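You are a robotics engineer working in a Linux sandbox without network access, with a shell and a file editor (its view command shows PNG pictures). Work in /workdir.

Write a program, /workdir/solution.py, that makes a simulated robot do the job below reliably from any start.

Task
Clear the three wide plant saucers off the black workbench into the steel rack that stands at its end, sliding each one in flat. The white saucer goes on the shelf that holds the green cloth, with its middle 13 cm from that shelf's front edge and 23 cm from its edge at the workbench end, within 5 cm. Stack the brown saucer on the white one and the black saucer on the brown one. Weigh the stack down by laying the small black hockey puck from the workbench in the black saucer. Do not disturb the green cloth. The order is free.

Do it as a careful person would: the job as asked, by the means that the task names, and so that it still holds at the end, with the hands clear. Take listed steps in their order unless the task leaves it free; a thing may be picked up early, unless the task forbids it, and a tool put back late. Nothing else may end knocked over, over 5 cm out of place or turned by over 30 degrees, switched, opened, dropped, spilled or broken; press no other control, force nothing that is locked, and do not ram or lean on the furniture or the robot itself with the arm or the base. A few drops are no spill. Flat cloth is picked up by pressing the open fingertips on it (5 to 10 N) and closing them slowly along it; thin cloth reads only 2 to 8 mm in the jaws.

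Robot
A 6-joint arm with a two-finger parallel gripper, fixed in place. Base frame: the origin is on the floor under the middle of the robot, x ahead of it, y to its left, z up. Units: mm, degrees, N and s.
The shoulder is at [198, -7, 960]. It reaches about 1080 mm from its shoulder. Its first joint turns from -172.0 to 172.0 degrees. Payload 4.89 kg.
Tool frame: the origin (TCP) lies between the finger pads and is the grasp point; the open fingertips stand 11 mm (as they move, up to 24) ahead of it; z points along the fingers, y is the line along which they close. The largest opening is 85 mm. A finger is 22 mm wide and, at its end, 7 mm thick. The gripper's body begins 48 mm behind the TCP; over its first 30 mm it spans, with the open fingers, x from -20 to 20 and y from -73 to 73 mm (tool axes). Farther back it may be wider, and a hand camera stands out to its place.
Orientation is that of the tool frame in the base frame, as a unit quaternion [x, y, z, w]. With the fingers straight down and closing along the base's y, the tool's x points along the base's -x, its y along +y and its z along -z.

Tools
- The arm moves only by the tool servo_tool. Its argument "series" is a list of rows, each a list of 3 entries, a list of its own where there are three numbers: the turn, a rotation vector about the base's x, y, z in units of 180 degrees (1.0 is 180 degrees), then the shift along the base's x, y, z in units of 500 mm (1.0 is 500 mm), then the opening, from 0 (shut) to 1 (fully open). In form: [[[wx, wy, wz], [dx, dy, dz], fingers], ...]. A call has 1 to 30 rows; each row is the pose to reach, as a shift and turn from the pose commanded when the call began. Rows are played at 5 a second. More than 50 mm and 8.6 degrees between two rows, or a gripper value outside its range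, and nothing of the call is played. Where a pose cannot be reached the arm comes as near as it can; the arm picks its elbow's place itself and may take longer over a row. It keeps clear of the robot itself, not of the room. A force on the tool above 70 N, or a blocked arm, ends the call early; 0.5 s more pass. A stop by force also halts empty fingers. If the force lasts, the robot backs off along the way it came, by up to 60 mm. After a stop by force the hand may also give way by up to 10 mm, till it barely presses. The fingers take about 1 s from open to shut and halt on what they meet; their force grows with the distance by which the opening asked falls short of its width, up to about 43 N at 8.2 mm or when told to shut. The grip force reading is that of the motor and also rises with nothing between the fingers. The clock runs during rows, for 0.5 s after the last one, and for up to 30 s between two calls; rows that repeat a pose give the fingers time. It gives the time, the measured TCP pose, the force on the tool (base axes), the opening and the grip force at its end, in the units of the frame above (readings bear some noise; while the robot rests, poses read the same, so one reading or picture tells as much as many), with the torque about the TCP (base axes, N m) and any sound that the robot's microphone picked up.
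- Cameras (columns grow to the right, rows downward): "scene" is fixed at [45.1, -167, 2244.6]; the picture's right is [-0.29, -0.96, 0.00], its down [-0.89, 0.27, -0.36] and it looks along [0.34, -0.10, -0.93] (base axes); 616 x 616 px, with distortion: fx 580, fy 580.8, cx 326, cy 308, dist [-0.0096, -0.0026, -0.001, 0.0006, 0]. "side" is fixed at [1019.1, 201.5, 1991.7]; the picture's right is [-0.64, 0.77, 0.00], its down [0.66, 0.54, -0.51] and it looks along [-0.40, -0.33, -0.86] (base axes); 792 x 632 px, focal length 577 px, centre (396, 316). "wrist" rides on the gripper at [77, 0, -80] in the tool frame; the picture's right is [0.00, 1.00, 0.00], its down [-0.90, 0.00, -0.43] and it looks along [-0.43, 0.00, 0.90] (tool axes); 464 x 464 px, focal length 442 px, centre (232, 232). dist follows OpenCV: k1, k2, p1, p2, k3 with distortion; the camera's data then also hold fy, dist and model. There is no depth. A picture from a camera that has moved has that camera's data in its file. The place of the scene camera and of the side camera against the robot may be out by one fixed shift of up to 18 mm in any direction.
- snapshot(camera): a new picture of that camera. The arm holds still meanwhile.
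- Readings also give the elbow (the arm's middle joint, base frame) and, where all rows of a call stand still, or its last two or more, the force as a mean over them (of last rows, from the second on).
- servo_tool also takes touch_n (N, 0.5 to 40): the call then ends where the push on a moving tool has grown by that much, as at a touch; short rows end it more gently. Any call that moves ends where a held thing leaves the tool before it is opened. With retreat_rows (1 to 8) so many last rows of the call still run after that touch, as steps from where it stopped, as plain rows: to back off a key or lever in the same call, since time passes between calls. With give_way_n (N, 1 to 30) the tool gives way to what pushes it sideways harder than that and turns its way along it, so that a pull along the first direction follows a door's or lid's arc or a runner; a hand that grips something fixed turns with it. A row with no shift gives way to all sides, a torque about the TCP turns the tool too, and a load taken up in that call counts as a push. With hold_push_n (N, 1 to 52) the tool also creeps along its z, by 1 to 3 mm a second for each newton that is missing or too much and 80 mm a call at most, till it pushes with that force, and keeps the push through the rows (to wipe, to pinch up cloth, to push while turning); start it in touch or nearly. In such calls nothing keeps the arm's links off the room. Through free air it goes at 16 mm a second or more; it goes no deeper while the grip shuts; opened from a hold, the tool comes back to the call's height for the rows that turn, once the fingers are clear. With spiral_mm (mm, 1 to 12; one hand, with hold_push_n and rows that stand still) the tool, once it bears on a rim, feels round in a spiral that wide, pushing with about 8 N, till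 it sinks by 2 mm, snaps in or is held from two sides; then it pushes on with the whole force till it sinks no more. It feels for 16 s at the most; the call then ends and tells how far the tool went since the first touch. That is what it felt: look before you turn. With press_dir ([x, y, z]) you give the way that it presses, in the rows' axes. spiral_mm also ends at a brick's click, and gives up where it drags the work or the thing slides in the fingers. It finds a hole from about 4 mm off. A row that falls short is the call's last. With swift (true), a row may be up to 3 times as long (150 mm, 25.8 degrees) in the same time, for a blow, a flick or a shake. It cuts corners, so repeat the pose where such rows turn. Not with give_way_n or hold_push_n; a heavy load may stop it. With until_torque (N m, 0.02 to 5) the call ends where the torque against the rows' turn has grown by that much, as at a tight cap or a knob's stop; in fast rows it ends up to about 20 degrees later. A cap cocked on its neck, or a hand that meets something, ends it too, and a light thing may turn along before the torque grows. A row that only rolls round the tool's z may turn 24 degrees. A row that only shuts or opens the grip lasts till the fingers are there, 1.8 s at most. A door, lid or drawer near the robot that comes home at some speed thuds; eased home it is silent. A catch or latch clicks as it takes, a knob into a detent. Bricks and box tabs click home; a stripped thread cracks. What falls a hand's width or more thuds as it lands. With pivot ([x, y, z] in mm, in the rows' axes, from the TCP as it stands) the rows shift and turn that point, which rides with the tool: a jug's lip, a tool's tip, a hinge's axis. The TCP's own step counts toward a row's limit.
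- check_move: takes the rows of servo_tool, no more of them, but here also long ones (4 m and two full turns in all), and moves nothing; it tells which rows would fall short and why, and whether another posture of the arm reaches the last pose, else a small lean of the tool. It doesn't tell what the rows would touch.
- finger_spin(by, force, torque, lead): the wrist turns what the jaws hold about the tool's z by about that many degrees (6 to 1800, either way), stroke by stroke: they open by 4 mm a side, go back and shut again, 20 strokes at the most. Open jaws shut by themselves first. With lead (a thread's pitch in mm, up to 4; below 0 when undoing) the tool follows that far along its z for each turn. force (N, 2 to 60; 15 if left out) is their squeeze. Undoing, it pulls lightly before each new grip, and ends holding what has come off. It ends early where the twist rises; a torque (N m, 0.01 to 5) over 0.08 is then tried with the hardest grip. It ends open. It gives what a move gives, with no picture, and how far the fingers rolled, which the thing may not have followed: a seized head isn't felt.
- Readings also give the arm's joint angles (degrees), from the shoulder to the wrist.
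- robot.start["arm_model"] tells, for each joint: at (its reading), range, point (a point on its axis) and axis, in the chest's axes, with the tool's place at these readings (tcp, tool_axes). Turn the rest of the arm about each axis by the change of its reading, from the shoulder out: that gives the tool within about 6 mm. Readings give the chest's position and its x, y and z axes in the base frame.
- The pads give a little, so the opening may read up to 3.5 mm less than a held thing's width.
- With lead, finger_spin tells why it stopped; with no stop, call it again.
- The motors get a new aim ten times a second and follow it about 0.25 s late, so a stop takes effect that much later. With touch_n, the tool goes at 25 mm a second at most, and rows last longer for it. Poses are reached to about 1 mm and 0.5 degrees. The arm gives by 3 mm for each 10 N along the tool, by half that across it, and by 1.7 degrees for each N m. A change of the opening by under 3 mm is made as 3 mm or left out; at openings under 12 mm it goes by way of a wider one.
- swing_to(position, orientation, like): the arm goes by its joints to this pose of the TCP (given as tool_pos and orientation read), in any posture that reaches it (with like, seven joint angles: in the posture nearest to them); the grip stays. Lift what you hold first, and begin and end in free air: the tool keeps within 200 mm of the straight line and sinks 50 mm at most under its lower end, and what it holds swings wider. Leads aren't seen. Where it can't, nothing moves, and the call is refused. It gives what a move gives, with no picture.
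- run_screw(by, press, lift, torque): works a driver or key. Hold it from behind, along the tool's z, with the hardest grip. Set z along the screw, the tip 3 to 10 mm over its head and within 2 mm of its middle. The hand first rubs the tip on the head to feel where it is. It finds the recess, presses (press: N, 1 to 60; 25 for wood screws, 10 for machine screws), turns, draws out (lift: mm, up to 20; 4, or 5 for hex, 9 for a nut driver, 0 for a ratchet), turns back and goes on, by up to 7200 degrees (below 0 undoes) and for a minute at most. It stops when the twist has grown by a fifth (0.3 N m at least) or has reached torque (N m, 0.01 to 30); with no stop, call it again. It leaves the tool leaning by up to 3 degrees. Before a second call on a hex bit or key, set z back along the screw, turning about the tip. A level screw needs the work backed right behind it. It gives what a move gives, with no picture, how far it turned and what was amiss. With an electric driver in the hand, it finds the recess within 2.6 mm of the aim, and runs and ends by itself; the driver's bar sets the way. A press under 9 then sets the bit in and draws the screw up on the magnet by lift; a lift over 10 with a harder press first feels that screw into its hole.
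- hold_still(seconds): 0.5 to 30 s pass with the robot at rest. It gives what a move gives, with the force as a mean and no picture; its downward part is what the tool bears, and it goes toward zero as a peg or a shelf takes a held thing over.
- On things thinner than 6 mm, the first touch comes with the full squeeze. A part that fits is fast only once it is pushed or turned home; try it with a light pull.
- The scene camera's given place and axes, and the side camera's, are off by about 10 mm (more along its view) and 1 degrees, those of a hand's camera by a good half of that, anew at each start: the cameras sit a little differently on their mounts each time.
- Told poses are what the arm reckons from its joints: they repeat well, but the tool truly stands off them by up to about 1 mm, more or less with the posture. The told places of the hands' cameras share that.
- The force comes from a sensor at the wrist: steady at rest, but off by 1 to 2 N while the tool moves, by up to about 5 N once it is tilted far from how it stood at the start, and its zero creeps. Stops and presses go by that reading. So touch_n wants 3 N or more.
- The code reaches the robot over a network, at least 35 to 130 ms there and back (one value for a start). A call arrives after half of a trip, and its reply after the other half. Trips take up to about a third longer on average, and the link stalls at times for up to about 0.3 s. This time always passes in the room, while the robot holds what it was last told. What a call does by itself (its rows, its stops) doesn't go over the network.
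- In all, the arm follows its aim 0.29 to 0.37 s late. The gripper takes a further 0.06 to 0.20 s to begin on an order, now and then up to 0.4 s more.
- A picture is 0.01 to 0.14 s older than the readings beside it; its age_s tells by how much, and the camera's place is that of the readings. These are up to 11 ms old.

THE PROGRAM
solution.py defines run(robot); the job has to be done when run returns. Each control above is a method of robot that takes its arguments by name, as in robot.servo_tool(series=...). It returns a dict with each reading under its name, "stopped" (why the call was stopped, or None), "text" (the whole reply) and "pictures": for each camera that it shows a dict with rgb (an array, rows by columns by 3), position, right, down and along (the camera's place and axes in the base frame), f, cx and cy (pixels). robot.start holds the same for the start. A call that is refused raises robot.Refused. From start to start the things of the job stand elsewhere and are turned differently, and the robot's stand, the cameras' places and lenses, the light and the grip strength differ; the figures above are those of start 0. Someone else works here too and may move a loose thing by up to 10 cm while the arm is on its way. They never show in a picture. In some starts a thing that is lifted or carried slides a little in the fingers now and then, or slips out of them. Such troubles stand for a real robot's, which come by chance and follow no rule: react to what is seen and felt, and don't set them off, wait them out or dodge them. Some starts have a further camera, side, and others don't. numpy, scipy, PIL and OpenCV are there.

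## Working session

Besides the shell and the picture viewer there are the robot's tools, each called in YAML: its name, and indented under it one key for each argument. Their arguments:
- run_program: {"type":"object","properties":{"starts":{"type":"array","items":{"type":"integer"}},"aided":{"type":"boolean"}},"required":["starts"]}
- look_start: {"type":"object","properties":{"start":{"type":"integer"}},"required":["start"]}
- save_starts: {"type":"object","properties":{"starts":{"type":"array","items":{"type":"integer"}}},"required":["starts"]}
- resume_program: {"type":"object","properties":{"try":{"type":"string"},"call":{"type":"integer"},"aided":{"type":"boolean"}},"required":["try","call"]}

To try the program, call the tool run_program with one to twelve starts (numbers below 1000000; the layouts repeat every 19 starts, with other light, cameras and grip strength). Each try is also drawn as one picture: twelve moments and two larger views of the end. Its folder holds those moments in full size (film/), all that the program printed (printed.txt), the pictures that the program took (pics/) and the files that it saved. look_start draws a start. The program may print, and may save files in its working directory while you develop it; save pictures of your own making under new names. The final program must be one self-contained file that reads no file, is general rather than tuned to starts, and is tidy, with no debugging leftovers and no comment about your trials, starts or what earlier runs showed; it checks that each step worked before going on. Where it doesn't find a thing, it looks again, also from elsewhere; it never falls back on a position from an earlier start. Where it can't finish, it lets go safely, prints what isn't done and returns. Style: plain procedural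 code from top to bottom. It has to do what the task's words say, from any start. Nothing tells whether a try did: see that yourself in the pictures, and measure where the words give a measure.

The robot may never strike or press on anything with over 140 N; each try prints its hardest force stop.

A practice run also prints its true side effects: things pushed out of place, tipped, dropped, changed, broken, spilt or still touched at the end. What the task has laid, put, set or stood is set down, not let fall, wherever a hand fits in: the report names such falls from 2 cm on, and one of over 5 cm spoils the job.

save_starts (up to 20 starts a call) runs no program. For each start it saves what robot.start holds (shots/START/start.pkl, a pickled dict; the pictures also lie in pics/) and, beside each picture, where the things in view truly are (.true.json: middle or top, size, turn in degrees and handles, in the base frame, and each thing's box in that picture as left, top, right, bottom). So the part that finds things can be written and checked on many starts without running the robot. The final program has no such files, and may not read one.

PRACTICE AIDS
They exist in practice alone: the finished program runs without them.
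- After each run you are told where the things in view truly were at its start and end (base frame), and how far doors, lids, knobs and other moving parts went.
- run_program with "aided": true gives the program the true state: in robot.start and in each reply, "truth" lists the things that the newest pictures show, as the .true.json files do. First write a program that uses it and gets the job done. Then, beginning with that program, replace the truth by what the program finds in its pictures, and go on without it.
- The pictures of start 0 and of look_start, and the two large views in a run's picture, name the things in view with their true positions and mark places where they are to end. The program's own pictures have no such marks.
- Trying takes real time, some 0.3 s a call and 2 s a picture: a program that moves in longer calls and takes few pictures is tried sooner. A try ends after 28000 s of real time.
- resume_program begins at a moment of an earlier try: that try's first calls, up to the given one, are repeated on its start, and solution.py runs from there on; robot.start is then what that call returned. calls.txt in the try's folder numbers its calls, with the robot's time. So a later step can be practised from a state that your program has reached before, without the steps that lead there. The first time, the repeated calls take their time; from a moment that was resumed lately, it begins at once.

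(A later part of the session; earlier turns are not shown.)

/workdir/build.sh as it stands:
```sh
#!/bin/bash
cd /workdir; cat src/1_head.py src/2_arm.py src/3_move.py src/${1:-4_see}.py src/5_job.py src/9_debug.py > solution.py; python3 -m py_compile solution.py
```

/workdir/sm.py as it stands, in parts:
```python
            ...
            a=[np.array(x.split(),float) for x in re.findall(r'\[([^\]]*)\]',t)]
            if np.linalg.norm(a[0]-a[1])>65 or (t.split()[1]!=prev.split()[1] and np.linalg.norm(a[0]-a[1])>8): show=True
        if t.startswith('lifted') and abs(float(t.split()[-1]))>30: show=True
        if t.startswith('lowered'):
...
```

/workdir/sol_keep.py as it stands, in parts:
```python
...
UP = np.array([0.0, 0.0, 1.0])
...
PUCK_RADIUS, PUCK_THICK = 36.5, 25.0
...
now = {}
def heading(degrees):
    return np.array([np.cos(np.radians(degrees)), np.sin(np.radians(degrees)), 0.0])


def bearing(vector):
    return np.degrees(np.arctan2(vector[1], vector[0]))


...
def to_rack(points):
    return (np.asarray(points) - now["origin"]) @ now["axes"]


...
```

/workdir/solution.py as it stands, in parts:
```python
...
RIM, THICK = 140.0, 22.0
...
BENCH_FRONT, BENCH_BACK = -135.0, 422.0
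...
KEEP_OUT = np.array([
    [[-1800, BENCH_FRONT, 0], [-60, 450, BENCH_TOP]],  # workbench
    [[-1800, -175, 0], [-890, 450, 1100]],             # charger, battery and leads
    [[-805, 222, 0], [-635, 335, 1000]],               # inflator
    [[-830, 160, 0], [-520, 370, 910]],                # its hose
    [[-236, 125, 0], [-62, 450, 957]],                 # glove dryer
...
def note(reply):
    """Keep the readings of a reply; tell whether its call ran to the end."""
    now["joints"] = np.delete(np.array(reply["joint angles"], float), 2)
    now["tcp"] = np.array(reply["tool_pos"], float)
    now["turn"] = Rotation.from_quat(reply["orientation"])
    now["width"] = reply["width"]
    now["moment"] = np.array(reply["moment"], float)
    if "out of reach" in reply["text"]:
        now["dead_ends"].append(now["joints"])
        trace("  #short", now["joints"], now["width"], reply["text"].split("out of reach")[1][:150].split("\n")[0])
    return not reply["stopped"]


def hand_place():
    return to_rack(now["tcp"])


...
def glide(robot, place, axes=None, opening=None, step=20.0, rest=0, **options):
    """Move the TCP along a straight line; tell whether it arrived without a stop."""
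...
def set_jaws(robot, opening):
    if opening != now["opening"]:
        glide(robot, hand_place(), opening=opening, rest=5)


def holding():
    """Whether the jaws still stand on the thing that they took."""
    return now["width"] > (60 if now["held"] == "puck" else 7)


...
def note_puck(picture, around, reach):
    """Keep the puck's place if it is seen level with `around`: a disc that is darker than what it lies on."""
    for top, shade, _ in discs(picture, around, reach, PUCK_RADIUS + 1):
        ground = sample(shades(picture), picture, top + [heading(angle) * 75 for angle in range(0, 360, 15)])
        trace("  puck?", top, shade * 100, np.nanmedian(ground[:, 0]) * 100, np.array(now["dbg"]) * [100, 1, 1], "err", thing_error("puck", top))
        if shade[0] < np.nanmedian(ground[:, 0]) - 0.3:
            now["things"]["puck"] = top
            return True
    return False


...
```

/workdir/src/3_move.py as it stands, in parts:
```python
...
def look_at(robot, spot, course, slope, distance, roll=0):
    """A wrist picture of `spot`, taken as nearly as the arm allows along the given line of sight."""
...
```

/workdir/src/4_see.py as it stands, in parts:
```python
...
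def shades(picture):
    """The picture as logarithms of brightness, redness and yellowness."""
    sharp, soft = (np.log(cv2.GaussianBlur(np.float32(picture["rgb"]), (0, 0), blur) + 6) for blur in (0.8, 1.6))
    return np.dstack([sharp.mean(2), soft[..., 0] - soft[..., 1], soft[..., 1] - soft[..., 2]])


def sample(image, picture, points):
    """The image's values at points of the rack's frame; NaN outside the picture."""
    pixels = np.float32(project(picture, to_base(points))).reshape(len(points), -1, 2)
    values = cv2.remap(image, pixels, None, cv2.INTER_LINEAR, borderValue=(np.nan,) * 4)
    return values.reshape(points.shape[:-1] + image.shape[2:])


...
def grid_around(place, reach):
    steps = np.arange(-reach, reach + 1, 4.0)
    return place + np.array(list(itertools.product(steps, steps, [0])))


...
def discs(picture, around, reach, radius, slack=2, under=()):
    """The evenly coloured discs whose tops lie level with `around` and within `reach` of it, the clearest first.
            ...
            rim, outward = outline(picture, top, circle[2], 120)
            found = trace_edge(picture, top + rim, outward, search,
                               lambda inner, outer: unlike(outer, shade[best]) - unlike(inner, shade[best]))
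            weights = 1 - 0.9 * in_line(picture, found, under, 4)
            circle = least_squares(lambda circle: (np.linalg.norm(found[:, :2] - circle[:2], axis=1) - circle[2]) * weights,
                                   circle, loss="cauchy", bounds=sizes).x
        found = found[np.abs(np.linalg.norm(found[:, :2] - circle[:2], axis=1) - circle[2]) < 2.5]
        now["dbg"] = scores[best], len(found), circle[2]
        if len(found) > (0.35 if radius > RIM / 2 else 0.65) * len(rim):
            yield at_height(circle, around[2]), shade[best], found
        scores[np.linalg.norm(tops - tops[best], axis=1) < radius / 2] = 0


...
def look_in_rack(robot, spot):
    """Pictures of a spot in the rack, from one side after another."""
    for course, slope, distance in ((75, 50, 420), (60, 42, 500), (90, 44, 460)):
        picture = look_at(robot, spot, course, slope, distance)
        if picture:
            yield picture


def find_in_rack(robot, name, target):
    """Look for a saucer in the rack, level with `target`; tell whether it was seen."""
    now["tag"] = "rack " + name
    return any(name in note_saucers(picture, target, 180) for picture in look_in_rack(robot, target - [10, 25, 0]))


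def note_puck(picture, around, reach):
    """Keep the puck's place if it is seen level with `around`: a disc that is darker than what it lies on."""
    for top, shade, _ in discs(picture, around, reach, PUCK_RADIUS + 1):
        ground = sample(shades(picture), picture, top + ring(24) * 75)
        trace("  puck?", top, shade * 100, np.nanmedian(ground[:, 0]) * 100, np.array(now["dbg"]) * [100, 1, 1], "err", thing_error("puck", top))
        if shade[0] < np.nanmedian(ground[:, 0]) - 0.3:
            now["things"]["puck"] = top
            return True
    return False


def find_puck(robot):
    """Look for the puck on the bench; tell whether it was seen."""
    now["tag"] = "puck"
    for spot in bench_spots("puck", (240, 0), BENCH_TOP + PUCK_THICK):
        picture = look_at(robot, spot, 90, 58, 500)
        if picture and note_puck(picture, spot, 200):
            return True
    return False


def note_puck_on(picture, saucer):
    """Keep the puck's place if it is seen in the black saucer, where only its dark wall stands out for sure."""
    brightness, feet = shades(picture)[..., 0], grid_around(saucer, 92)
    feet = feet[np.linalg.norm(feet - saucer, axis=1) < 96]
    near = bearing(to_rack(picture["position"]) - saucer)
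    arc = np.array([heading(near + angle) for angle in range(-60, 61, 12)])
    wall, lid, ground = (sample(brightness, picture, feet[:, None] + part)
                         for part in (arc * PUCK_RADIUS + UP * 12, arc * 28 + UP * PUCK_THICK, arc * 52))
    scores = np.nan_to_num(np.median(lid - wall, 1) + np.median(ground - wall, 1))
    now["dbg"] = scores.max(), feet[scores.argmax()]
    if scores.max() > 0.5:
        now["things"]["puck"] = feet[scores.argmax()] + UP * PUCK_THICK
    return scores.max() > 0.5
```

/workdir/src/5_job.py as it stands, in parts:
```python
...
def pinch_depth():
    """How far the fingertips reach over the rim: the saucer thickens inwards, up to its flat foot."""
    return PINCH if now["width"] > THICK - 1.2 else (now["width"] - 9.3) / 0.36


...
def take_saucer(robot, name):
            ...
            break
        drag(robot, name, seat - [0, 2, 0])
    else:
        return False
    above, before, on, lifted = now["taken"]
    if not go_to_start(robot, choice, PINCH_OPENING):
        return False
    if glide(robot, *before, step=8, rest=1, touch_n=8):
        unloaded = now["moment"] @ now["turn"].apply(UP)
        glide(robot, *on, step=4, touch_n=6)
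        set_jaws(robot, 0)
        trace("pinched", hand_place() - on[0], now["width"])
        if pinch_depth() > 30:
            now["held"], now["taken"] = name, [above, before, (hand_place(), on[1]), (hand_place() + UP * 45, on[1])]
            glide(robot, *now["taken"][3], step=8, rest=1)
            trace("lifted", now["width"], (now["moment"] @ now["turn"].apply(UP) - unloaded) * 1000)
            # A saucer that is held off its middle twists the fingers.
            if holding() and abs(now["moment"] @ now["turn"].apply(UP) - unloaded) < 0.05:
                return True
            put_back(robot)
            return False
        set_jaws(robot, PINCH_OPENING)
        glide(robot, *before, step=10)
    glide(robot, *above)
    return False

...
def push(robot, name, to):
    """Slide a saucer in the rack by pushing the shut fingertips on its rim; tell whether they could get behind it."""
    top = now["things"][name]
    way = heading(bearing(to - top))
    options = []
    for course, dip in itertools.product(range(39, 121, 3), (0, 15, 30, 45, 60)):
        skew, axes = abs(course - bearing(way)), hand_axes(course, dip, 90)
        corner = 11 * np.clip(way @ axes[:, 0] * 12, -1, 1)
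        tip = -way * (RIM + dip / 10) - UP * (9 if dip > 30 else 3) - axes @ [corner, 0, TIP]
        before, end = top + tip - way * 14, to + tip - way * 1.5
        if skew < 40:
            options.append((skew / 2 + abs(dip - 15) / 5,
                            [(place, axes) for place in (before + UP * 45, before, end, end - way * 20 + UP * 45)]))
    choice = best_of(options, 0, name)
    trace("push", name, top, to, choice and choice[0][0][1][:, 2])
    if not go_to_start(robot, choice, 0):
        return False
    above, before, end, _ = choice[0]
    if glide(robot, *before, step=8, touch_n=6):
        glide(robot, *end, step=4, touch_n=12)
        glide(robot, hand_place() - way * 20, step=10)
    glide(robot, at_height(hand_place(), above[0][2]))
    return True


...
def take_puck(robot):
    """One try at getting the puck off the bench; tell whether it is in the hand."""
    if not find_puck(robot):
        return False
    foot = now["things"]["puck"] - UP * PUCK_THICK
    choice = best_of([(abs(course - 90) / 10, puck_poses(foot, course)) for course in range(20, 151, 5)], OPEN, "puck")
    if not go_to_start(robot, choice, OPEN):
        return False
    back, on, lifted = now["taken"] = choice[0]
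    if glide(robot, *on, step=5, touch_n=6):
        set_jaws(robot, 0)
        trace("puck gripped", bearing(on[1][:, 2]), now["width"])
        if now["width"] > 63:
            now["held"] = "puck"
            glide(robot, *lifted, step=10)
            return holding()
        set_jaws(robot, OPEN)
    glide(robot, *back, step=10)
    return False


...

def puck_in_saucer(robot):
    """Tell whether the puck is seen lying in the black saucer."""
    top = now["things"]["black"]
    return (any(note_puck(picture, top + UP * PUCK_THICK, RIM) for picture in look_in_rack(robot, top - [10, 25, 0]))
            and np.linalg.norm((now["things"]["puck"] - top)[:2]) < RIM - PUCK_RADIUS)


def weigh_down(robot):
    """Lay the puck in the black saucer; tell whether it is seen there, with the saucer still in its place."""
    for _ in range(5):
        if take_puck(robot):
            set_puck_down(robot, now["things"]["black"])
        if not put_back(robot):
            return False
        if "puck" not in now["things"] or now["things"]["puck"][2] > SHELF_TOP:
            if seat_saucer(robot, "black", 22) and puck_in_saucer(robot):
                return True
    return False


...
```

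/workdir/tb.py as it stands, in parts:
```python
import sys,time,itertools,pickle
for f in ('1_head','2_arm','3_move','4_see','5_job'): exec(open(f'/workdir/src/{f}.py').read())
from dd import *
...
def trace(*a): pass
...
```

```bash
cd /workdir && python3 - <<'EOF'
s=open('/workdir/src/4_see.py').read()
i=s.index('def note_puck_on(')
s=s[:i]+'''def find_puck_on(robot, saucer):
    """Look for the puck in the black saucer, where only its dark wall stands out for sure; tell whether it was seen."""
    feet = grid_around(saucer, 72)
    feet = feet[np.linalg.norm(feet - saucer, axis=1) < 72]
    for picture in look_in_rack(robot, saucer):
        near = bearing(to_rack(picture["position"]) - saucer)
        arc = np.array([heading(near + angle) for angle in range(-60, 61, 12)])
        wall, lid, ground = (sample(shades(picture)[..., 0], picture, feet[:, None] + part)
                             for part in (arc * PUCK_RADIUS + UP * 8, arc * 28 + UP * PUCK_THICK, arc * 65))
        scores = np.nan_to_num(np.median(lid - wall, 1) + np.median(ground - wall, 1))
        trace("  puck on", scores.max() * 100, feet[scores.argmax()])
        if scores.max() > 0.9:
            now["things"]["puck"] = feet[scores.argmax()] + UP * PUCK_THICK
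            return True
    return False
'''
s=s.replace('picture = look_at(robot, spot, course, slope, distance)','picture = look_at(robot, spot - [10, 25, 0], course, slope, distance)').replace('look_in_rack(robot, target - [10, 25, 0])','look_in_rack(robot, target)')
s=s.replace('''def note_puck(picture, around, reach):
    """Keep the puck's place if it is seen level with `around`: a disc that is darker than what it lies on."""
    for top, shade, _ in discs(picture, around, reach, PUCK_RADIUS + 1):''','''def note_puck(picture, around):
    """Keep the puck's place if it is seen level with `around`: a disc that is darker than what it lies on."""
    for top, shade, _ in discs(picture, around, 200, PUCK_RADIUS + 1):''').replace('note_puck(picture, spot, 200)','note_puck(picture, spot)')
open('/workdir/src/4_see.py','w').write(s)
EOF
sed -n '/^16[7-9] /,$p' runs/020_start51/log.txt | cut -c1-170; sed -n '/^10[5-9] /,/^12[5-9] /p' runs/020_start48/log.txt | cut -c1-170; grep -h "puck?" runs/018*/log.txt runs/020*/log.txt | grep -E "905" | grep -v "166.5" | sed -E 's/.*\[([^]]*)\] err.*/\1/' | awk '{print $2}' | sort -n | tr '\n' ' '
```

```text
167 444s   saw black [ 232.9  148.1 1046. ] [273.8  25.   20.3] [100.  50. 145.] err [ 1.2 10.2  0. ]
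170 450s   puck? [-328.2  290.   905. ] [234.3   7.    4.6] 341.43396 [75.4 93.  38.6] err [-1.9  3.  -0.5]
172 458s   #touch 6 [-328.5  288.5  900.6] [ 0.4 -1.5 -0.8] [   8.9   53.2    0.    57.1   -3.4 -116.6   11.2]
175 463s   puck? [-328.6  290.2  905. ] [224.6   5.8   3.6] 324.84335 [74.2 84.  38.8] err [-2.3  3.2 -0.5]
178 473s puck gripped 70.0 69.2
187 496s lowered puck [-0.5  0.5  2.6] 68.0
191 504s   saw black [ 230.6  142.2 1046. ] [272.8  24.5  19.5] [100.   54.  143.9] err [-1.1  4.3  0. ]
193 505s   puck? [ 231.8  149.8 1071. ] [238.9   8.8   1.6] 274.3483 [ 66.2 101.   37.5] err [-0.8  3.9 -0.5]
193 505s RESULT []
193 505s END {'white': [229, 136, 1002], 'brown': [241, 178, 1024], 'black': [231, 141, 1046], 'puck': [232, 149, 1072]} cpu 25.0
109 284s   saw brown [ 214.6   83.2 1024. ] [340.6  31.2  39.2] [100.   79.  143.8] err [2.2 0.9 0. ]
109 284s push brown [ 214.6   83.2 1024. ] [ 227.1  132.7 1024. ] [ 0.2  0.9 -0.3]
113 297s   #moved brown servo_tool [ 215.   83. 1024.] -> [ 218.  103. 1024.] tilt 0 hand [ 182.1  -59.7 1027.2]
113 297s   #touch 12 [ 180.1  -60.5 1027.2] [1.3 2.7 1.4] [-66.2  10.6   0.  109.3   6.3 -41.3  71.7]
118 307s   saw brown [ 217.4  104.1 1024. ] [331.7  33.2  39.5] [100.   78.  143.9] err [2.1 1.8 0. ]
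118 307s push brown [ 217.4  104.1 1024. ] [ 227.1  132.7 1024. ] [ 0.3  0.9 -0.3]
122 320s   #moved brown servo_tool [ 218.  103. 1024.] -> [ 231.  131. 1024.] tilt 0 hand [ 174.4  -22.5 1027.5]
127 330s   saw brown [ 230.4  132.7 1024. ] [328.2  33.7  40.8] [100.   79.  143.9] err [2.1 2.3 0. ]
81. 84. 88. 88. 88. 92. 92. 93. 94. 94. 95. 95. 95. 97. 98. 99. 99. 101. 101. 101. 103. 103. 105. 117. 
```

```bash
cd /workdir && cat > sub.py <<'EOF'
def sub(f,a,b,n=1):
    p=f'/workdir/src/{f}.py'; s=open(p).read(); assert s.count(a)>=1,(f,a); open(p,'w').write(s.replace(a,b) if n==0 else s.replace(a,b,n))
EOF
python3 - <<'EOF'
from sub import sub
sub('4_see','(0.35 if radius > RIM / 2 else 0.65)','(0.35 if radius > RIM / 2 else 0.5)')
sub('4_see','''        if shade[0] < np.nanmedian(ground[:, 0]) - 0.3:''','''        on_bench = top[1] > BENCH_FRONT and not np.all((top > KEEP_OUT[:, 0]) & (top < KEEP_OUT[:, 1]), 1).any()
        if on_bench and shade[0] < np.nanmedian(ground[:, 0]) - 0.3:''')
sub('5_job','''        unloaded = now["moment"] @ now["turn"].apply(UP)
        glide(robot, *on, step=4, touch_n=6)
''','''        glide(robot, *on, step=4, rest=1, touch_n=6)
        unloaded = now["twist"]
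''')
sub('5_job','(now["moment"] @ now["turn"].apply(UP) - unloaded) * 1000','(now["twist"] - unloaded) * 1000')
sub('5_job','if holding() and abs(now["moment"] @ now["turn"].apply(UP) - unloaded) < 0.05:','if pinch_depth() > 25 and abs(now["twist"] - unloaded) < 0.06:')
sub('3_move','now["moment"] = np.array(reply["moment"], float)','now["twist"] = now["turn"].apply(UP) @ reply["moment"]')
sub('5_job','for course, dip in itertools.product(range(39, 121, 3), (0, 15, 30, 45, 60)):','for course, dip, room in itertools.product(range(39, 121, 3), (0, 15, 30, 45, 60), (28, 16)):')
sub('5_job','top + tip - way * 14, to','top + tip - way * room, to')
sub('5_job','options.append((skew / 2 + abs(dip - 15) / 5,','options.append((skew / 2 + abs(dip - 15) / 5 - room / 2,')
sub('5_job','''    if glide(robot, *on, step=5, touch_n=6):
        set_jaws(robot, 0)''','''    glide(robot, *on, step=5, touch_n=6)
    if np.linalg.norm(hand_place() - on[0]) < 5:
        set_jaws(robot, 0)''')
s=open('src/5_job.py').read()
i=s.index('def puck_in_saucer('); j=s.index('def weigh_down(')
open('src/5_job.py','w').write(s[:i]+s[j:])
sub('5_job','and puck_in_saucer(robot):','and find_puck_on(robot, now["things"]["black"]):')
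EOF
sed -i 's/if np.linalg.norm(a\[0\]-a\[1\])>65 or/if np.linalg.norm(a[0]-a[1])>85 or/; s/|#tilt|tilt|/|/; s/abs(float(t.split()\[-1\]))>30/abs(float(t.split()[-1]))>40/' sm.py; ./build.sh; grep -n "def best_of" -A18 solution.py | head -5
```

```text
461:def best_of(options, opening, without=None):
462-    """Choose among (cost, poses, ...) for a piece of work, counting tightness as a cost; gives (poses, ...) or None.
463-
464-    The first pose is travelled to. At the others the fingers are at work, near the thing named by `without`.
465-    """
```

run_program:
  starts: [53,54,55,56,57,58,60,64,68,70,83,87]
  aided: true

```text
start 53: the program ran to its end; ended at 394 s after 147 calls; force stops 0; side effects: none; picture: runs/021_start53/film.png
truly, at the start (base frame, mm): plant saucer middle [417.0, -431.0, 891.0], turned 45.0 degrees; car care rack third shelf top [226.0, -948.0, 980.0], turned -135.0 degrees; plant saucer middle [619.0, -230.0, 891.0], turned 45.0 degrees; plant saucer middle [806.0, -14.0, 891.0], turned 45.0 degrees; hockey puck middle [778.0, -503.0, 893.0], turned -174.0 degrees; glass cloth middle [120.0, -1036.0, 983.0], its own corners [[116.0, -1171.0, 983.0], [251.0, -1044.0, 984.0], [125.0, -908.0, 983.0], [-10.0, -1034.0, 983.0]], 100% lying open
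truly, at the end (base frame, mm): plant saucer middle [247.0, -812.0, 991.0], turned 34.0 degrees; car care rack third shelf top [226.0, -948.0, 980.0], turned -135.0 degrees; plant saucer middle [246.0, -809.0, 1013.0], turned 2.0 degrees; plant saucer middle [245.0, -805.0, 1035.0], turned 5.0 degrees; hockey puck middle [247.0, -805.0, 1059.0], turned 166.0 degrees; glass cloth middle [120.0, -1036.0, 983.0], its own corners [[116.0, -1171.0, 983.0], [251.0, -1044.0, 984.0], [125.0, -908.0, 983.0], [-10.0, -1034.0, 983.0]], 100% lying open; car towel middle [318.0, -840.0, 1371.0], its own corners [[367.0, -1027.0, 1363.0], [373.0, -1024.0, 1369.0], [379.0, -1018.0, 1376.0], [358.0, -1015.0, 1380.0]], 26% lying open; glove dryer switch middle [469.0, -576.0, 916.0], turned to -0.0 degrees (shut 0.0, open 50.0)
truly, parts that move: glove dryer switch turns from 0 (shut) to 50 (open) degrees: -0 at the start, -0 to -0 on the way, -0 at the end; inflator switch turns from 0 (shut) to 50 (open) degrees: -0 at the start, -0 to -0 on the way, -0 at the end; battery charger switch turns from 0 (shut) to 50 (open) degrees: -0 at the start, -0 to -0 on the way, -0 at the end; reflectors drawer slides from 0 (shut) to 105 (open) mm: 0 at the start, 0 to 0 on the way, 0 at the end; cable ends drawer slides from 0 (shut) to 105 (open) mm: 0 at the start, 0 to 0 on the way, 0 at the end; chain links drawer slides from 0 (shut) to 105 (open) mm: 0 at the start, 0 to 0 on the way, 0 at the end; spoke nuts drawer slides from 0 (shut) to 105 (open) mm: 0 at the start, 0 to 0 on the way, 0 at the end; toggles drawer slides from 0 (shut) to 105 (open) mm: 0 at the start, 0 to 0 on the way, 0 at the end
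The saucers are stacked in the rack, with the puck on top.

start 54: the program ran to its end; ended at 409 s after 161 calls; force stops 0; side effects: none; picture: runs/021_start54/film.png
truly, at the start (base frame, mm): plant saucer middle [600.0, -60.0, 891.0], turned 90.0 degrees; car care rack third shelf top [830.0, -560.0, 980.0], turned -90.0 degrees; plant saucer middle [600.0, 225.0, 891.0], turned 90.0 degrees; plant saucer middle [580.0, 510.0, 891.0], turned 90.0 degrees; hockey puck middle [877.0, 89.0, 893.0], turned -4.0 degrees; glass cloth middle [817.0, -698.0, 983.0], its own corners [[910.0, -795.0, 983.0], [916.0, -610.0, 984.0], [730.0, -603.0, 983.0], [724.0, -789.0, 983.0]], 100% lying open; glove dryer switch middle [739.0, -125.0, 916.0], turned to -0.0 degrees (shut 0.0, open 50.0); car towel middle [819.0, -418.0, 1371.0], its own corners [[986.0, -516.0, 1363.0], [988.0, -510.0, 1369.0], [988.0, -501.0, 1376.0], [971.0, -515.0, 1380.0]], 26% lying open
truly, at the end (base frame, mm): plant saucer middle [749.0, -452.0, 991.0], turned 108.0 degrees; car care rack third shelf top [830.0, -560.0, 980.0], turned -90.0 degrees; plant saucer middle [746.0, -448.0, 1013.0], turned 75.0 degrees; plant saucer middle [745.0, -444.0, 1035.0], turned 75.0 degrees; hockey puck middle [747.0, -444.0, 1059.0], turned 4.0 degrees; glass cloth middle [817.0, -698.0, 983.0], its own corners [[910.0, -795.0, 983.0], [916.0, -610.0, 984.0], [730.0, -603.0, 983.0], [724.0, -789.0, 983.0]], 100% lying open; car towel middle [819.0, -418.0, 1371.0], its own corners [[986.0, -516.0, 1363.0], [988.0, -510.0, 1369.0], [988.0, -501.0, 1376.0], [971.0, -515.0, 1380.0]], 26% lying open
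truly, parts that move: glove dryer switch turns from 0 (shut) to 50 (open) degrees: -0 at the start, -0 to -0 on the way, -0 at the end; inflator switch turns from 0 (shut) to 50 (open) degrees: -0 at the start, -0 to -0 on the way, -0 at the end; battery charger switch turns from 0 (shut) to 50 (open) degrees: -0 at the start, -0 to -0 on the way, -0 at the end; reflectors drawer slides from 0 (shut) to 105 (open) mm: 0 at the start, 0 to 0 on the way, 0 at the end; cable ends drawer slides from 0 (shut) to 105 (open) mm: 0 at the start, 0 to 0 on the way, 0 at the end; chain links drawer slides from 0 (shut) to 105 (open) mm: 0 at the start, 0 to 0 on the way, 0 at the end; spoke nuts drawer slides from 0 (shut) to 105 (open) mm: 0 at the start, 0 to 0 on the way, 0 at the end; toggles drawer slides from 0 (shut) to 105 (open) mm: 0 at the start, 0 to 0 on the way, 0 at the end
The saucers are stacked in the rack, with the puck on top.

start 55: the program ran to its end; ended at 404 s after 158 calls; force stops 0; side effects: none; picture: runs/021_start55/film.png
truly, at the start (base frame, mm): plant saucer middle [431.0, 417.0, 891.0], turned 135.0 degrees; car care rack third shelf top [948.0, 226.0, 980.0], turned -45.0 degrees; plant saucer middle [230.0, 619.0, 891.0], turned 135.0 degrees; plant saucer middle [14.0, 806.0, 891.0], turned 135.0 degrees; hockey puck middle [528.0, 808.0, 893.0], turned -164.0 degrees; glass cloth middle [1036.0, 120.0, 983.0], its own corners [[1171.0, 117.0, 983.0], [1044.0, 252.0, 984.0], [908.0, 125.0, 983.0], [1034.0, -10.0, 983.0]], 100% lying open; glove dryer switch middle [575.0, 469.0, 916.0], turned to -0.0 degrees (shut 0.0, open 50.0)
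truly, at the end (base frame, mm): plant saucer middle [815.0, 253.0, 991.0], turned 143.0 degrees; car care rack third shelf top [948.0, 226.0, 980.0], turned -45.0 degrees; plant saucer middle [816.0, 256.0, 1013.0], turned 115.0 degrees; plant saucer middle [813.0, 259.0, 1035.0], turned 117.0 degrees; hockey puck middle [814.0, 259.0, 1059.0], turned -168.0 degrees; glass cloth middle [1036.0, 120.0, 983.0], its own corners [[1171.0, 117.0, 983.0], [1044.0, 252.0, 984.0], [908.0, 125.0, 983.0], [1034.0, -10.0, 983.0]], 100% lying open; car towel middle [840.0, 319.0, 1371.0], its own corners [[1027.0, 367.0, 1363.0], [1024.0, 373.0, 1369.0], [1018.0, 380.0, 1376.0], [1015.0, 358.0, 1380.0]], 26% lying open
truly, parts that move: glove dryer switch turns from 0 (shut) to 50 (open) degrees: -0 at the start, -0 to -0 on the way, -0 at the end; inflator switch turns from 0 (shut) to 50 (open) degrees: -0 at the start, -0 to -0 on the way, -0 at the end; battery charger switch turns from 0 (shut) to 50 (open) degrees: -0 at the start, -0 to -0 on the way, -0 at the end; reflectors drawer slides from 0 (shut) to 105 (open) mm: 0 at the start, 0 to 0 on the way, 0 at the end; cable ends drawer slides from 0 (shut) to 105 (open) mm: 0 at the start, 0 to 0 on the way, 0 at the end; chain links drawer slides from 0 (shut) to 105 (open) mm: 0 at the start, 0 to 0 on the way, 0 at the end; spoke nuts drawer slides from 0 (shut) to 105 (open) mm: 0 at the start, 0 to 0 on the way, 0 at the end; toggles drawer slides from 0 (shut) to 105 (open) mm: 0 at the start, 0 to 0 on the way, 0 at the end
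The saucers are stacked in the rack, with the puck on top.

start 56: the program ran to its end; ended at 419 s after 158 calls; force stops 0; side effects: none; picture: runs/021_start56/film.png
truly, at the start (base frame, mm): plant saucer middle [600.0, -10.0, 891.0], turned 90.0 degrees; car care rack third shelf top [830.0, -510.0, 980.0], turned -90.0 degrees; plant saucer middle [600.0, 275.0, 891.0], turned 90.0 degrees; plant saucer middle [580.0, 560.0, 891.0], turned 90.0 degrees; hockey puck middle [905.0, 232.0, 893.0], turned -66.0 degrees; glass cloth middle [818.0, -647.0, 983.0], its own corners [[911.0, -745.0, 983.0], [916.0, -560.0, 984.0], [730.0, -553.0, 983.0], [725.0, -738.0, 983.0]], 100% lying open; glove dryer switch middle [739.0, -75.0, 916.0], turned to -0.0 degrees (shut 0.0, open 50.0)
truly, at the end (base frame, mm): plant saucer middle [750.0, -398.0, 991.0], turned 105.0 degrees; car care rack third shelf top [830.0, -510.0, 980.0], turned -90.0 degrees; plant saucer middle [747.0, -400.0, 1013.0], turned 73.0 degrees; plant saucer middle [747.0, -403.0, 1035.0], turned 62.0 degrees; hockey puck middle [748.0, -403.0, 1059.0], turned -81.0 degrees; glass cloth middle [818.0, -647.0, 983.0], its own corners [[911.0, -745.0, 983.0], [916.0, -560.0, 984.0], [730.0, -553.0, 983.0], [725.0, -738.0, 983.0]], 100% lying open; car towel middle [819.0, -368.0, 1371.0], its own corners [[986.0, -466.0, 1363.0], [988.0, -460.0, 1369.0], [989.0, -451.0, 1376.0], [971.0, -464.0, 1380.0]], 26% lying open
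truly, parts that move: glove dryer switch turns from 0 (shut) to 50 (open) degrees: -0 at the start, -0 to -0 on the way, -0 at the end; orange wire nuts drawer slides from 0 (shut) to 105 (open) mm: 0 at the start, 0 to 0 on the way, 0 at the end; battery nuts drawer slides from 0 (shut) to 105 (open) mm: 0 at the start, 0 to 0 on the way, 0 at the end; grey wire nuts drawer slides from 0 (shut) to 105 (open) mm: 0 at the start, 0 to 0 on the way, 0 at the end; ground screws drawer slides from 0 (shut) to 105 (open) mm: 0 at the start, 0 to 0 on the way, 0 at the end; thirty amp fuses drawer slides from 0 (shut) to 105 (open) mm: -0 at the start, -0 to -0 on the way, -0 at the end; coin cells drawer slides from 0 (shut) to 105 (open) mm: 0 at the start, 0 to 0 on the way, 0 at the end; twenty amp fuses drawer slides from 0 (shut) to 105 (open) mm: 0 at the start, 0 to 0 on the way, 0 at the end
The saucers are stacked in the rack, with the puck on top.

start 57: the program ran to its end; ended at 425 s after 159 calls; force stops 0; side effects: none; picture: runs/021_start57/film.png
truly, at the start (base frame, mm): plant saucer middle [417.0, -361.0, 891.0], turned 45.0 degrees; car care rack third shelf top [226.0, -877.0, 980.0], turned -135.0 degrees; plant saucer middle [619.0, -159.0, 891.0], turned 45.0 degrees; plant saucer middle [806.0, 57.0, 891.0], turned 45.0 degrees; hockey puck middle [719.0, -438.0, 893.0], turned -155.0 degrees; glass cloth middle [120.0, -965.0, 983.0], its own corners [[117.0, -1100.0, 983.0], [252.0, -973.0, 984.0], [125.0, -837.0, 983.0], [-10.0, -964.0, 983.0]], 100% lying open; glove dryer switch middle [469.0, -505.0, 916.0], turned to -0.0 degrees (shut 0.0, open 50.0)
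truly, at the end (base frame, mm): plant saucer middle [245.0, -744.0, 991.0], turned 32.0 degrees; car care rack third shelf top [226.0, -877.0, 980.0], turned -135.0 degrees; plant saucer middle [243.0, -747.0, 1013.0], turned 7.0 degrees; plant saucer middle [239.0, -746.0, 1035.0], turned -4.0 degrees; hockey puck middle [241.0, -746.0, 1059.0], turned -155.0 degrees; glass cloth middle [120.0, -965.0, 983.0], its own corners [[117.0, -1100.0, 983.0], [252.0, -973.0, 984.0], [125.0, -837.0, 983.0], [-10.0, -964.0, 983.0]], 100% lying open; car towel middle [319.0, -769.0, 1371.0], its own corners [[367.0, -956.0, 1363.0], [373.0, -953.0, 1369.0], [380.0, -947.0, 1376.0], [358.0, -945.0, 1380.0]], 26% lying open; car sponge middle [106.0, -870.0, 1376.0]; glove dryer switch middle [469.0, -505.0, 916.0], turned to -0.0 degrees (shut 0.0, open 50.0); car sponge middle [177.0, -940.0, 1376.0]
truly, parts that move: glove dryer switch turns from 0 (shut) to 50 (open) degrees: -0 at the start, -0 to -0 on the way, -0 at the end; inflator switch turns from 0 (shut) to 50 (open) degrees: -0 at the start, -0 to -0 on the way, -0 at the end; battery charger switch turns from 0 (shut) to 50 (open) degrees: -0 at the start, -0 to -0 on the way, -0 at the end; reflectors drawer slides from 0 (shut) to 105 (open) mm: 0 at the start, 0 to 0 on the way, 0 at the end; cable ends drawer slides from 0 (shut) to 105 (open) mm: 0 at the start, 0 to 0 on the way, 0 at the end; chain links drawer slides from 0 (shut) to 105 (open) mm: 0 at the start, 0 to 0 on the way, 0 at the end; spoke nuts drawer slides from 0 (shut) to 105 (open) mm: 0 at the start, 0 to 0 on the way, 0 at the end; toggles drawer slides from 0 (shut) to 105 (open) mm: 0 at the start, 0 to 0 on the way, 0 at the end
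The saucers are stacked in the rack, with the puck on top.

start 58: the program ran to its end; ended at 368 s after 146 calls; force stops 0; side effects: none; picture: runs/021_start58/film.png
truly, at the start (base frame, mm): plant saucer middle [431.0, 417.0, 891.0], turned 135.0 degrees; car care rack third shelf top [948.0, 226.0, 980.0], turned -45.0 degrees; plant saucer middle [230.0, 619.0, 891.0], turned 135.0 degrees; plant saucer middle [14.0, 806.0, 891.0], turned 135.0 degrees; hockey puck middle [490.0, 769.0, 893.0], turned -16.0 degrees; glass cloth middle [1036.0, 120.0, 983.0], its own corners [[1171.0, 117.0, 983.0], [1044.0, 252.0, 984.0], [908.0, 125.0, 983.0], [1034.0, -10.0, 983.0]], 100% lying open
truly, at the end (base frame, mm): plant saucer middle [814.0, 254.0, 991.0], turned 141.0 degrees; car care rack third shelf top [948.0, 226.0, 980.0], turned -45.0 degrees; plant saucer middle [811.0, 253.0, 1013.0], turned 120.0 degrees; plant saucer middle [808.0, 256.0, 1035.0], turned 117.0 degrees; hockey puck middle [809.0, 257.0, 1059.0], turned -24.0 degrees; glass cloth middle [1036.0, 120.0, 983.0], its own corners [[1171.0, 117.0, 983.0], [1044.0, 252.0, 984.0], [908.0, 125.0, 983.0], [1034.0, -10.0, 983.0]], 100% lying open; car towel middle [840.0, 319.0, 1371.0], its own corners [[1027.0, 367.0, 1363.0], [1024.0, 373.0, 1369.0], [1018.0, 380.0, 1376.0], [1015.0, 358.0, 1380.0]], 26% lying open; car sponge middle [940.0, 106.0, 1376.0]
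truly, parts that move: glove dryer switch turns from 0 (shut) to 50 (open) degrees: -0 at the start, -0 to -0 on the way, -0 at the end; inflator switch turns from 0 (shut) to 50 (open) degrees: -0 at the start, -0 to -0 on the way, -0 at the end; battery charger switch turns from 0 (shut) to 50 (open) degrees: -0 at the start, -0 to -0 on the way, -0 at the end; reflectors drawer slides from 0 (shut) to 105 (open) mm: 0 at the start, 0 to 0 on the way, 0 at the end; cable ends drawer slides from 0 (shut) to 105 (open) mm: 0 at the start, 0 to 0 on the way, 0 at the end; chain links drawer slides from 0 (shut) to 105 (open) mm: 0 at the start, 0 to 0 on the way, 0 at the end; spoke nuts drawer slides from 0 (shut) to 105 (open) mm: 0 at the start, 0 to 0 on the way, 0 at the end; toggles drawer slides from 0 (shut) to 105 (open) mm: 0 at the start, 0 to 0 on the way, 0 at the end
The saucers are stacked in the rack, with the puck on top.

start 60: the program ran to its end; ended at 376 s after 149 calls; force stops 0; side effects: none; picture: runs/021_start60/film.png
truly, at the start (base frame, mm): plant saucer middle [600.0, -10.0, 891.0], turned 90.0 degrees; car care rack third shelf top [830.0, -510.0, 980.0], turned -90.0 degrees; plant saucer middle [600.0, 275.0, 891.0], turned 90.0 degrees; plant saucer middle [580.0, 560.0, 891.0], turned 90.0 degrees; hockey puck middle [907.0, 178.0, 893.0], turned -14.0 degrees; glass cloth middle [818.0, -647.0, 983.0], its own corners [[911.0, -745.0, 983.0], [916.0, -560.0, 984.0], [730.0, -553.0, 983.0], [725.0, -738.0, 983.0]], 100% lying open; car towel middle [819.0, -368.0, 1371.0], its own corners [[986.0, -466.0, 1363.0], [988.0, -460.0, 1369.0], [989.0, -451.0, 1376.0], [971.0, -464.0, 1380.0]], 26%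 lying open; car sponge middle [740.0, -590.0, 1376.0]; glove dryer switch middle [739.0, -75.0, 916.0], turned to -0.0 degrees (shut 0.0, open 50.0)
truly, at the end (base frame, mm): plant saucer middle [752.0, -401.0, 991.0], turned 102.0 degrees; car care rack third shelf top [830.0, -510.0, 980.0], turned -90.0 degrees; plant saucer middle [754.0, -400.0, 1013.0], turned 75.0 degrees; plant saucer middle [756.0, -395.0, 1035.0], turned 77.0 degrees; hockey puck middle [761.0, -393.0, 1059.0], turned -8.0 degrees; glass cloth middle [818.0, -647.0, 983.0], its own corners [[911.0, -745.0, 983.0], [916.0, -560.0, 984.0], [730.0, -553.0, 983.0], [725.0, -738.0, 983.0]], 100% lying open; car towel middle [819.0, -368.0, 1371.0], its own corners [[986.0, -466.0, 1363.0], [988.0, -460.0, 1369.0], [989.0, -451.0, 1376.0], [971.0, -464.0, 1380.0]], 26% lying open; car sponge middle [740.0, -590.0, 1376.0]
truly, parts that move: glove dryer switch turns from 0 (shut) to 50 (open) degrees: -0 at the start, -0 to -0 on the way, -0 at the end; inflator switch turns from 0 (shut) to 50 (open) degrees: -0 at the start, -0 to -0 on the way, -0 at the end; battery charger switch turns from 0 (shut) to 50 (open) degrees: -0 at the start, -0 to -0 on the way, -0 at the end; reflectors drawer slides from 0 (shut) to 105 (open) mm: 0 at the start, 0 to 0 on the way, 0 at the end; cable ends drawer slides from 0 (shut) to 105 (open) mm: 0 at the start, 0 to 0 on the way, 0 at the end; chain links drawer slides from 0 (shut) to 105 (open) mm: 0 at the start, 0 to 0 on the way, 0 at the end; spoke nuts drawer slides from 0 (shut) to 105 (open) mm: 0 at the start, 0 to 0 on the way, 0 at the end; toggles drawer slides from 0 (shut) to 105 (open) mm: 0 at the start, 0 to 0 on the way, 0 at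 the end
The saucers are stacked in the rack, with the puck on top.

start 64: the program ran to its end; ended at 409 s after 157 calls; force stops 0; side effects: none; picture: runs/021_start64/film.png
truly, at the start (base frame, mm): plant saucer middle [346.0, -431.0, 891.0], turned 45.0 degrees; car care rack third shelf top [156.0, -948.0, 980.0], turned -135.0 degrees; plant saucer middle [548.0, -230.0, 891.0], turned 45.0 degrees; plant saucer middle [735.0, -14.0, 891.0], turned 45.0 degrees; hockey puck middle [663.0, -494.0, 893.0], turned -92.0 degrees; glass cloth middle [49.0, -1036.0, 983.0], its own corners [[46.0, -1171.0, 983.0], [181.0, -1044.0, 984.0], [54.0, -908.0, 983.0], [-81.0, -1034.0, 983.0]], 100% lying open
truly, at the end (base frame, mm): plant saucer middle [177.0, -809.0, 991.0], turned 39.0 degrees; car care rack third shelf top [156.0, -948.0, 980.0], turned -135.0 degrees; plant saucer middle [174.0, -807.0, 1013.0], turned 5.0 degrees; plant saucer middle [173.0, -805.0, 1035.0], turned -3.0 degrees; hockey puck middle [175.0, -805.0, 1059.0], turned -110.0 degrees; glass cloth middle [49.0, -1036.0, 983.0], its own corners [[46.0, -1171.0, 983.0], [181.0, -1044.0, 984.0], [54.0, -908.0, 983.0], [-81.0, -1034.0, 983.0]], 100% lying open; car towel middle [248.0, -840.0, 1371.0], its own corners [[297.0, -1027.0, 1363.0], [303.0, -1024.0, 1369.0], [309.0, -1018.0, 1376.0], [287.0, -1015.0, 1380.0]], 26% lying open; glove dryer switch middle [399.0, -575.0, 916.0], turned to -0.0 degrees (shut 0.0, open 50.0)
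truly, parts that move: dash bulbs drawer slides from 0 (shut) to 105 (open) mm: 0 at the start, 0 to 0 on the way, 0 at the end; fresh cells drawer slides from 0 (shut) to 105 (open) mm: 0 at the start, 0 to 0 on the way, 0 at the end; red terminals drawer slides from 0 (shut) to 105 (open) mm: 0 at the start, 0 to 0 on the way, 0 at the end; sleeving drawer slides from 0 (shut) to 105 (open) mm: 0 at the start, 0 to 0 on the way, 0 at the end; spent cells drawer slides from 0 (shut) to 105 (open) mm: 0 at the start, 0 to 0 on the way, 0 at the end; relays drawer slides from 0 (shut) to 105 (open) mm: 0 at the start, 0 to 0 on the way, 0 at the end; five amp fuses drawer slides from 0 (shut) to 105 (open) mm: 0 at the start, 0 to 0 on the way, 0 at the end; blue terminals drawer slides from 0 (shut) to 105 (open) mm: 0 at the start, 0 to 0 on the way, 0 at the end
The saucers are stacked in the rack, with the puck on top.

start 68: the program ran to its end; ended at 439 s after 166 calls; force stops 0; side effects: none; picture: runs/021_start68/film.png
truly, at the start (base frame, mm): plant saucer middle [417.0, -219.0, 891.0], turned 45.0 degrees; car care rack third shelf top [226.0, -735.0, 980.0], turned -135.0 degrees; plant saucer middle [619.0, -18.0, 891.0], turned 45.0 degrees; plant saucer middle [806.0, 198.0, 891.0], turned 45.0 degrees; hockey puck middle [770.0, -322.0, 893.0], turned 151.0 degrees; glass cloth middle [120.0, -824.0, 983.0], its own corners [[116.0, -959.0, 983.0], [251.0, -832.0, 984.0], [125.0, -696.0, 983.0], [-10.0, -822.0, 983.0]], 100% lying open; glove dryer switch middle [469.0, -363.0, 916.0], turned to -0.0 degrees (shut 0.0, open 50.0); car towel middle [319.0, -628.0, 1371.0], its own corners [[367.0, -815.0, 1363.0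], [373.0, -812.0, 1369.0], [379.0, -806.0, 1376.0], [358.0, -803.0, 1380.0]], 26% lying open; reflectors drawer middle [710.0, -450.0, 1240.0], slid to 0.0 (shut 0.0, open 105.0); chain links drawer middle [710.0, -450.0, 1294.0], slid to 0.0 (shut 0.0, open 105.0); toggles drawer middle [710.0, -450.0, 1348.0], slid to 0.0 (shut 0.0, open 105.0); valve caps drawer middle [710.0, -450.0, 1402.0], slid to 0.0 (shut 0.0, open 105.0); cable ends drawer middle [766.0, -395.0, 1240.0], slid to 0.0 (shut 0.0, open 105.0); glove dryer middle [585.0, -401.0, 917.0], turned -135.0 degrees; spoke nuts drawer middle [766.0, -395.0, 1294.0], slid to 0.0 (shut 0.0, open 105.0); coin cells drawer middle [766.0, -395.0, 1348.0], slid to 0.0 (shut 0.0, open 105.0)
truly, at the end (base frame, mm): plant saucer middle [249.0, -598.0, 991.0], turned 14.0 degrees; car care rack third shelf top [226.0, -735.0, 980.0], turned -135.0 degrees; plant saucer middle [247.0, -594.0, 1013.0], turned -18.0 degrees; plant saucer middle [245.0, -588.0, 1035.0], turned -18.0 degrees; hockey puck middle [244.0, -587.0, 1059.0], turned 137.0 degrees; glass cloth middle [120.0, -824.0, 983.0], its own corners [[116.0, -959.0, 983.0], [251.0, -832.0, 984.0], [125.0, -696.0, 983.0], [-10.0, -822.0, 983.0]], 100% lying open; car towel middle [319.0, -628.0, 1371.0], its own corners [[367.0, -815.0, 1363.0], [373.0, -812.0, 1369.0], [379.0, -806.0, 1376.0], [358.0, -803.0, 1380.0]], 26% lying open
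truly, parts that move: glove dryer switch turns from 0 (shut) to 50 (open) degrees: -0 at the start, -0 to -0 on the way, -0 at the end; reflectors drawer slides from 0 (shut) to 105 (open) mm: 0 at the start, 0 to 0 on the way, 0 at the end; chain links drawer slides from 0 (shut) to 105 (open) mm: 0 at the start, 0 to 0 on the way, 0 at the end; toggles drawer slides from 0 (shut) to 105 (open) mm: 0 at the start, 0 to 0 on the way, 0 at the end; valve caps drawer slides from 0 (shut) to 105 (open) mm: 0 at the start, 0 to 0 on the way, 0 at the end; cable ends drawer slides from 0 (shut) to 105 (open) mm: 0 at the start, 0 to 0 on the way, 0 at the end; spoke nuts drawer slides from 0 (shut) to 105 (open) mm: 0 at the start, 0 to 0 on the way, 0 at the end; coin cells drawer slides from 0 (shut) to 105 (open) mm: 0 at the start, 0 to 0 on the way, 0 at the end
The saucers are stacked in the rack, with the puck on top.

start 70: the program ran to its end; ended at 415 s after 161 calls; force stops 0; side effects: none; picture: runs/021_start70/film.png
truly, at the start (base frame, mm): plant saucer middle [600.0, -10.0, 891.0], turned 90.0 degrees; car care rack third shelf top [830.0, -510.0, 980.0], turned -90.0 degrees; plant saucer middle [600.0, 275.0, 891.0], turned 90.0 degrees; plant saucer middle [580.0, 560.0, 891.0], turned 90.0 degrees; hockey puck middle [910.0, 157.0, 893.0], turned -153.0 degrees; glass cloth middle [817.0, -648.0, 983.0], its own corners [[910.0, -745.0, 983.0], [916.0, -560.0, 984.0], [730.0, -553.0, 983.0], [724.0, -739.0, 983.0]], 100% lying open; glove dryer switch middle [739.0, -75.0, 916.0], turned to -0.0 degrees (shut 0.0, open 50.0); car towel middle [819.0, -368.0, 1371.0], its own corners [[986.0, -466.0, 1363.0],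 [988.0, -460.0, 1369.0], [988.0, -451.0, 1376.0], [971.0, -465.0, 1380.0]], 26% lying open
truly, at the end (base frame, mm): plant saucer middle [748.0, -399.0, 991.0], turned 104.0 degrees; car care rack third shelf top [830.0, -510.0, 980.0], turned -90.0 degrees; plant saucer middle [744.0, -399.0, 1013.0], turned 75.0 degrees; plant saucer middle [742.0, -398.0, 1035.0], turned 70.0 degrees; hockey puck middle [744.0, -398.0, 1059.0], turned -150.0 degrees; glass cloth middle [817.0, -648.0, 983.0], its own corners [[910.0, -745.0, 983.0], [916.0, -560.0, 984.0], [730.0, -553.0, 983.0], [724.0, -739.0, 983.0]], 100% lying open; car towel middle [819.0, -368.0, 1371.0], its own corners [[986.0, -466.0, 1363.0], [988.0, -460.0, 1369.0], [988.0, -451.0, 1376.0], [971.0, -465.0, 1380.0]], 26% lying open; car sponge middle [740.0, -590.0, 1376.0]
truly, parts that move: glove dryer switch turns from 0 (shut) to 50 (open) degrees: -0 at the start, -0 to -0 on the way, -0 at the end; chain links drawer slides from 0 (shut) to 105 (open) mm: 0 at the start, 0 to 0 on the way, 0 at the end; inflator switch turns from 0 (shut) to 50 (open) degrees: -0 at the start, -0 to -0 on the way, -0 at the end; battery charger switch turns from 0 (shut) to 50 (open) degrees: -0 at the start, -0 to -0 on the way, -0 at the end; reflectors drawer slides from 0 (shut) to 105 (open) mm: 0 at the start, 0 to 0 on the way, 0 at the end; cable ends drawer slides from 0 (shut) to 105 (open) mm: 0 at the start, 0 to 0 on the way, 0 at the end; spoke nuts drawer slides from 0 (shut) to 105 (open) mm: 0 at the start, 0 to 0 on the way, 0 at the end; toggles drawer slides from 0 (shut) to 105 (open) mm: 0 at the start, 0 to 0 on the way, 0 at the end
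The saucers are stacked in the rack, with the puck on top.

start 83: the program ran to its end; ended at 442 s after 177 calls; force stops 0; side effects: none; picture: runs/021_start83/film.png
truly, at the start (base frame, mm): plant saucer middle [346.0, -431.0, 891.0], turned 45.0 degrees; car care rack third shelf top [156.0, -948.0, 980.0], turned -135.0 degrees; plant saucer middle [548.0, -230.0, 891.0], turned 45.0 degrees; plant saucer middle [735.0, -14.0, 891.0], turned 45.0 degrees; hockey puck middle [663.0, -494.0, 893.0], turned -92.0 degrees; glass cloth middle [49.0, -1036.0, 983.0], its own corners [[46.0, -1171.0, 983.0], [181.0, -1044.0, 984.0], [54.0, -908.0, 983.0], [-81.0, -1034.0, 983.0]], 100% lying open
truly, at the end (base frame, mm): plant saucer middle [176.0, -808.0, 991.0], turned 40.0 degrees; car care rack third shelf top [156.0, -948.0, 980.0], turned -135.0 degrees; plant saucer middle [173.0, -803.0, 1013.0], turned 6.0 degrees; plant saucer middle [170.0, -798.0, 1035.0], turned -6.0 degrees; hockey puck middle [171.0, -796.0, 1059.0], turned -107.0 degrees; glass cloth middle [49.0, -1036.0, 983.0], its own corners [[46.0, -1171.0, 983.0], [181.0, -1044.0, 984.0], [54.0, -908.0, 983.0], [-81.0, -1034.0, 983.0]], 100% lying open; car towel middle [248.0, -840.0, 1371.0], its own corners [[297.0, -1027.0, 1363.0], [303.0, -1024.0, 1369.0], [309.0, -1018.0, 1376.0], [287.0, -1015.0, 1380.0]], 26% lying open; glove dryer switch middle [399.0, -575.0, 916.0], turned to -0.0 degrees (shut 0.0, open 50.0)
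truly, parts that move: fresh cells drawer slides from 0 (shut) to 105 (open) mm: 0 at the start, 0 to 0 on the way, 0 at the end; red terminals drawer slides from 0 (shut) to 105 (open) mm: 0 at the start, 0 to 0 on the way, 0 at the end; glove dryer switch turns from 0 (shut) to 50 (open) degrees: -0 at the start, -0 to -0 on the way, -0 at the end; reflectors drawer slides from 0 (shut) to 105 (open) mm: 0 at the start, 0 to 0 on the way, 0 at the end; chain links drawer slides from 0 (shut) to 105 (open) mm: 0 at the start, 0 to 0 on the way, 0 at the end; toggles drawer slides from 0 (shut) to 105 (open) mm: 0 at the start, 0 to 0 on the way, 0 at the end; inflator switch turns from 0 (shut) to 50 (open) degrees: -0 at the start, -0 to -0 on the way, -0 at the end; battery charger switch turns from 0 (shut) to 50 (open) degrees: -0 at the start, -0 to -0 on the way, -0 at the end
The saucers are stacked in the rack, with the puck on top.

start 87: the program ran to its end; ended at 461 s after 171 calls; force stops 0; side effects: none; picture: runs/021_start87/film.png
truly, at the start (base frame, mm): plant saucer middle [417.0, -219.0, 891.0], turned 45.0 degrees; car care rack third shelf top [226.0, -735.0, 980.0], turned -135.0 degrees; plant saucer middle [619.0, -18.0, 891.0], turned 45.0 degrees; plant saucer middle [806.0, 198.0, 891.0], turned 45.0 degrees; hockey puck middle [770.0, -322.0, 893.0], turned 151.0 degrees; glass cloth middle [120.0, -824.0, 983.0], its own corners [[117.0, -959.0, 983.0], [252.0, -832.0, 984.0], [125.0, -695.0, 983.0], [-10.0, -822.0, 983.0]], 100% lying open; tube patches drawer middle [822.0, -339.0, 1240.0], slid to 0.0 (shut 0.0, open 105.0); rack bolts drawer middle [877.0, -283.0, 1240.0], slid to 0.0 (shut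 0.0, open 105.0); staples drawer middle [822.0, -339.0, 1294.0], slid to 0.0 (shut 0.0, open 105.0); cable ends drawer middle [766.0, -394.0, 1240.0], slid to 0.0 (shut 0.0, open 105.0); test clips drawer middle [877.0, -283.0, 1294.0], slid to 0.0 (shut 0.0, open 105.0); spoke nuts drawer middle [766.0, -394.0, 1294.0], slid to 0.0 (shut 0.0, open 105.0); axle nuts drawer middle [933.0, -227.0, 1240.0], slid to 0.0 (shut 0.0, open 105.0); cable clips drawer middle [822.0, -339.0, 1348.0], slid to 0.0 (shut 0.0, open 105.0); diodes drawer middle [877.0, -283.0, 1348.0], slid to 0.0 (shut 0.0, open 105.0); glove dryer switch middle [469.0, -363.0, 916.0], turned to -0.0 degrees (shut 0.0, open 50.0)
truly, at the end (base frame, mm): plant saucer middle [250.0, -597.0, 991.0], turned 15.0 degrees; car care rack third shelf top [226.0, -735.0, 980.0], turned -135.0 degrees; plant saucer middle [250.0, -595.0, 1013.0], turned -14.0 degrees; plant saucer middle [248.0, -593.0, 1035.0], turned -18.0 degrees; hockey puck middle [250.0, -593.0, 1059.0], turned 141.0 degrees; glass cloth middle [120.0, -824.0, 983.0], its own corners [[117.0, -959.0, 983.0], [252.0, -832.0, 984.0], [125.0, -695.0, 983.0], [-10.0, -822.0, 983.0]], 100% lying open; car towel middle [319.0, -628.0, 1371.0], its own corners [[367.0, -815.0, 1363.0], [373.0, -812.0, 1369.0], [380.0, -806.0, 1376.0], [358.0, -803.0, 1380.0]], 26% lying open; glove dryer switch middle [469.0, -363.0, 916.0], turned to -0.0 degrees (shut 0.0, open 50.0); car sponge middle [106.0, -728.0, 1376.0]
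truly, parts that move: tube patches drawer slides from 0 (shut) to 105 (open) mm: 0 at the start, 0 to 0 on the way, 0 at the end; rack bolts drawer slides from 0 (shut) to 105 (open) mm: 0 at the start, 0 to 0 on the way, 0 at the end; staples drawer slides from 0 (shut) to 105 (open) mm: 0 at the start, 0 to 0 on the way, 0 at the end; cable ends drawer slides from 0 (shut) to 105 (open) mm: 0 at the start, 0 to 0 on the way, 0 at the end; test clips drawer slides from 0 (shut) to 105 (open) mm: 0 at the start, 0 to 0 on the way, 0 at the end; spoke nuts drawer slides from 0 (shut) to 105 (open) mm: 0 at the start, 0 to 0 on the way, 0 at the end; axle nuts drawer slides from 0 (shut) to 105 (open) mm: 0 at the start, 0 to 0 on the way, 0 at the end; cable clips drawer slides from 0 (shut) to 105 (open) mm: 0 at the start, 0 to 0 on the way, 0 at the end
The saucers are stacked in the rack, with the puck on top.
```

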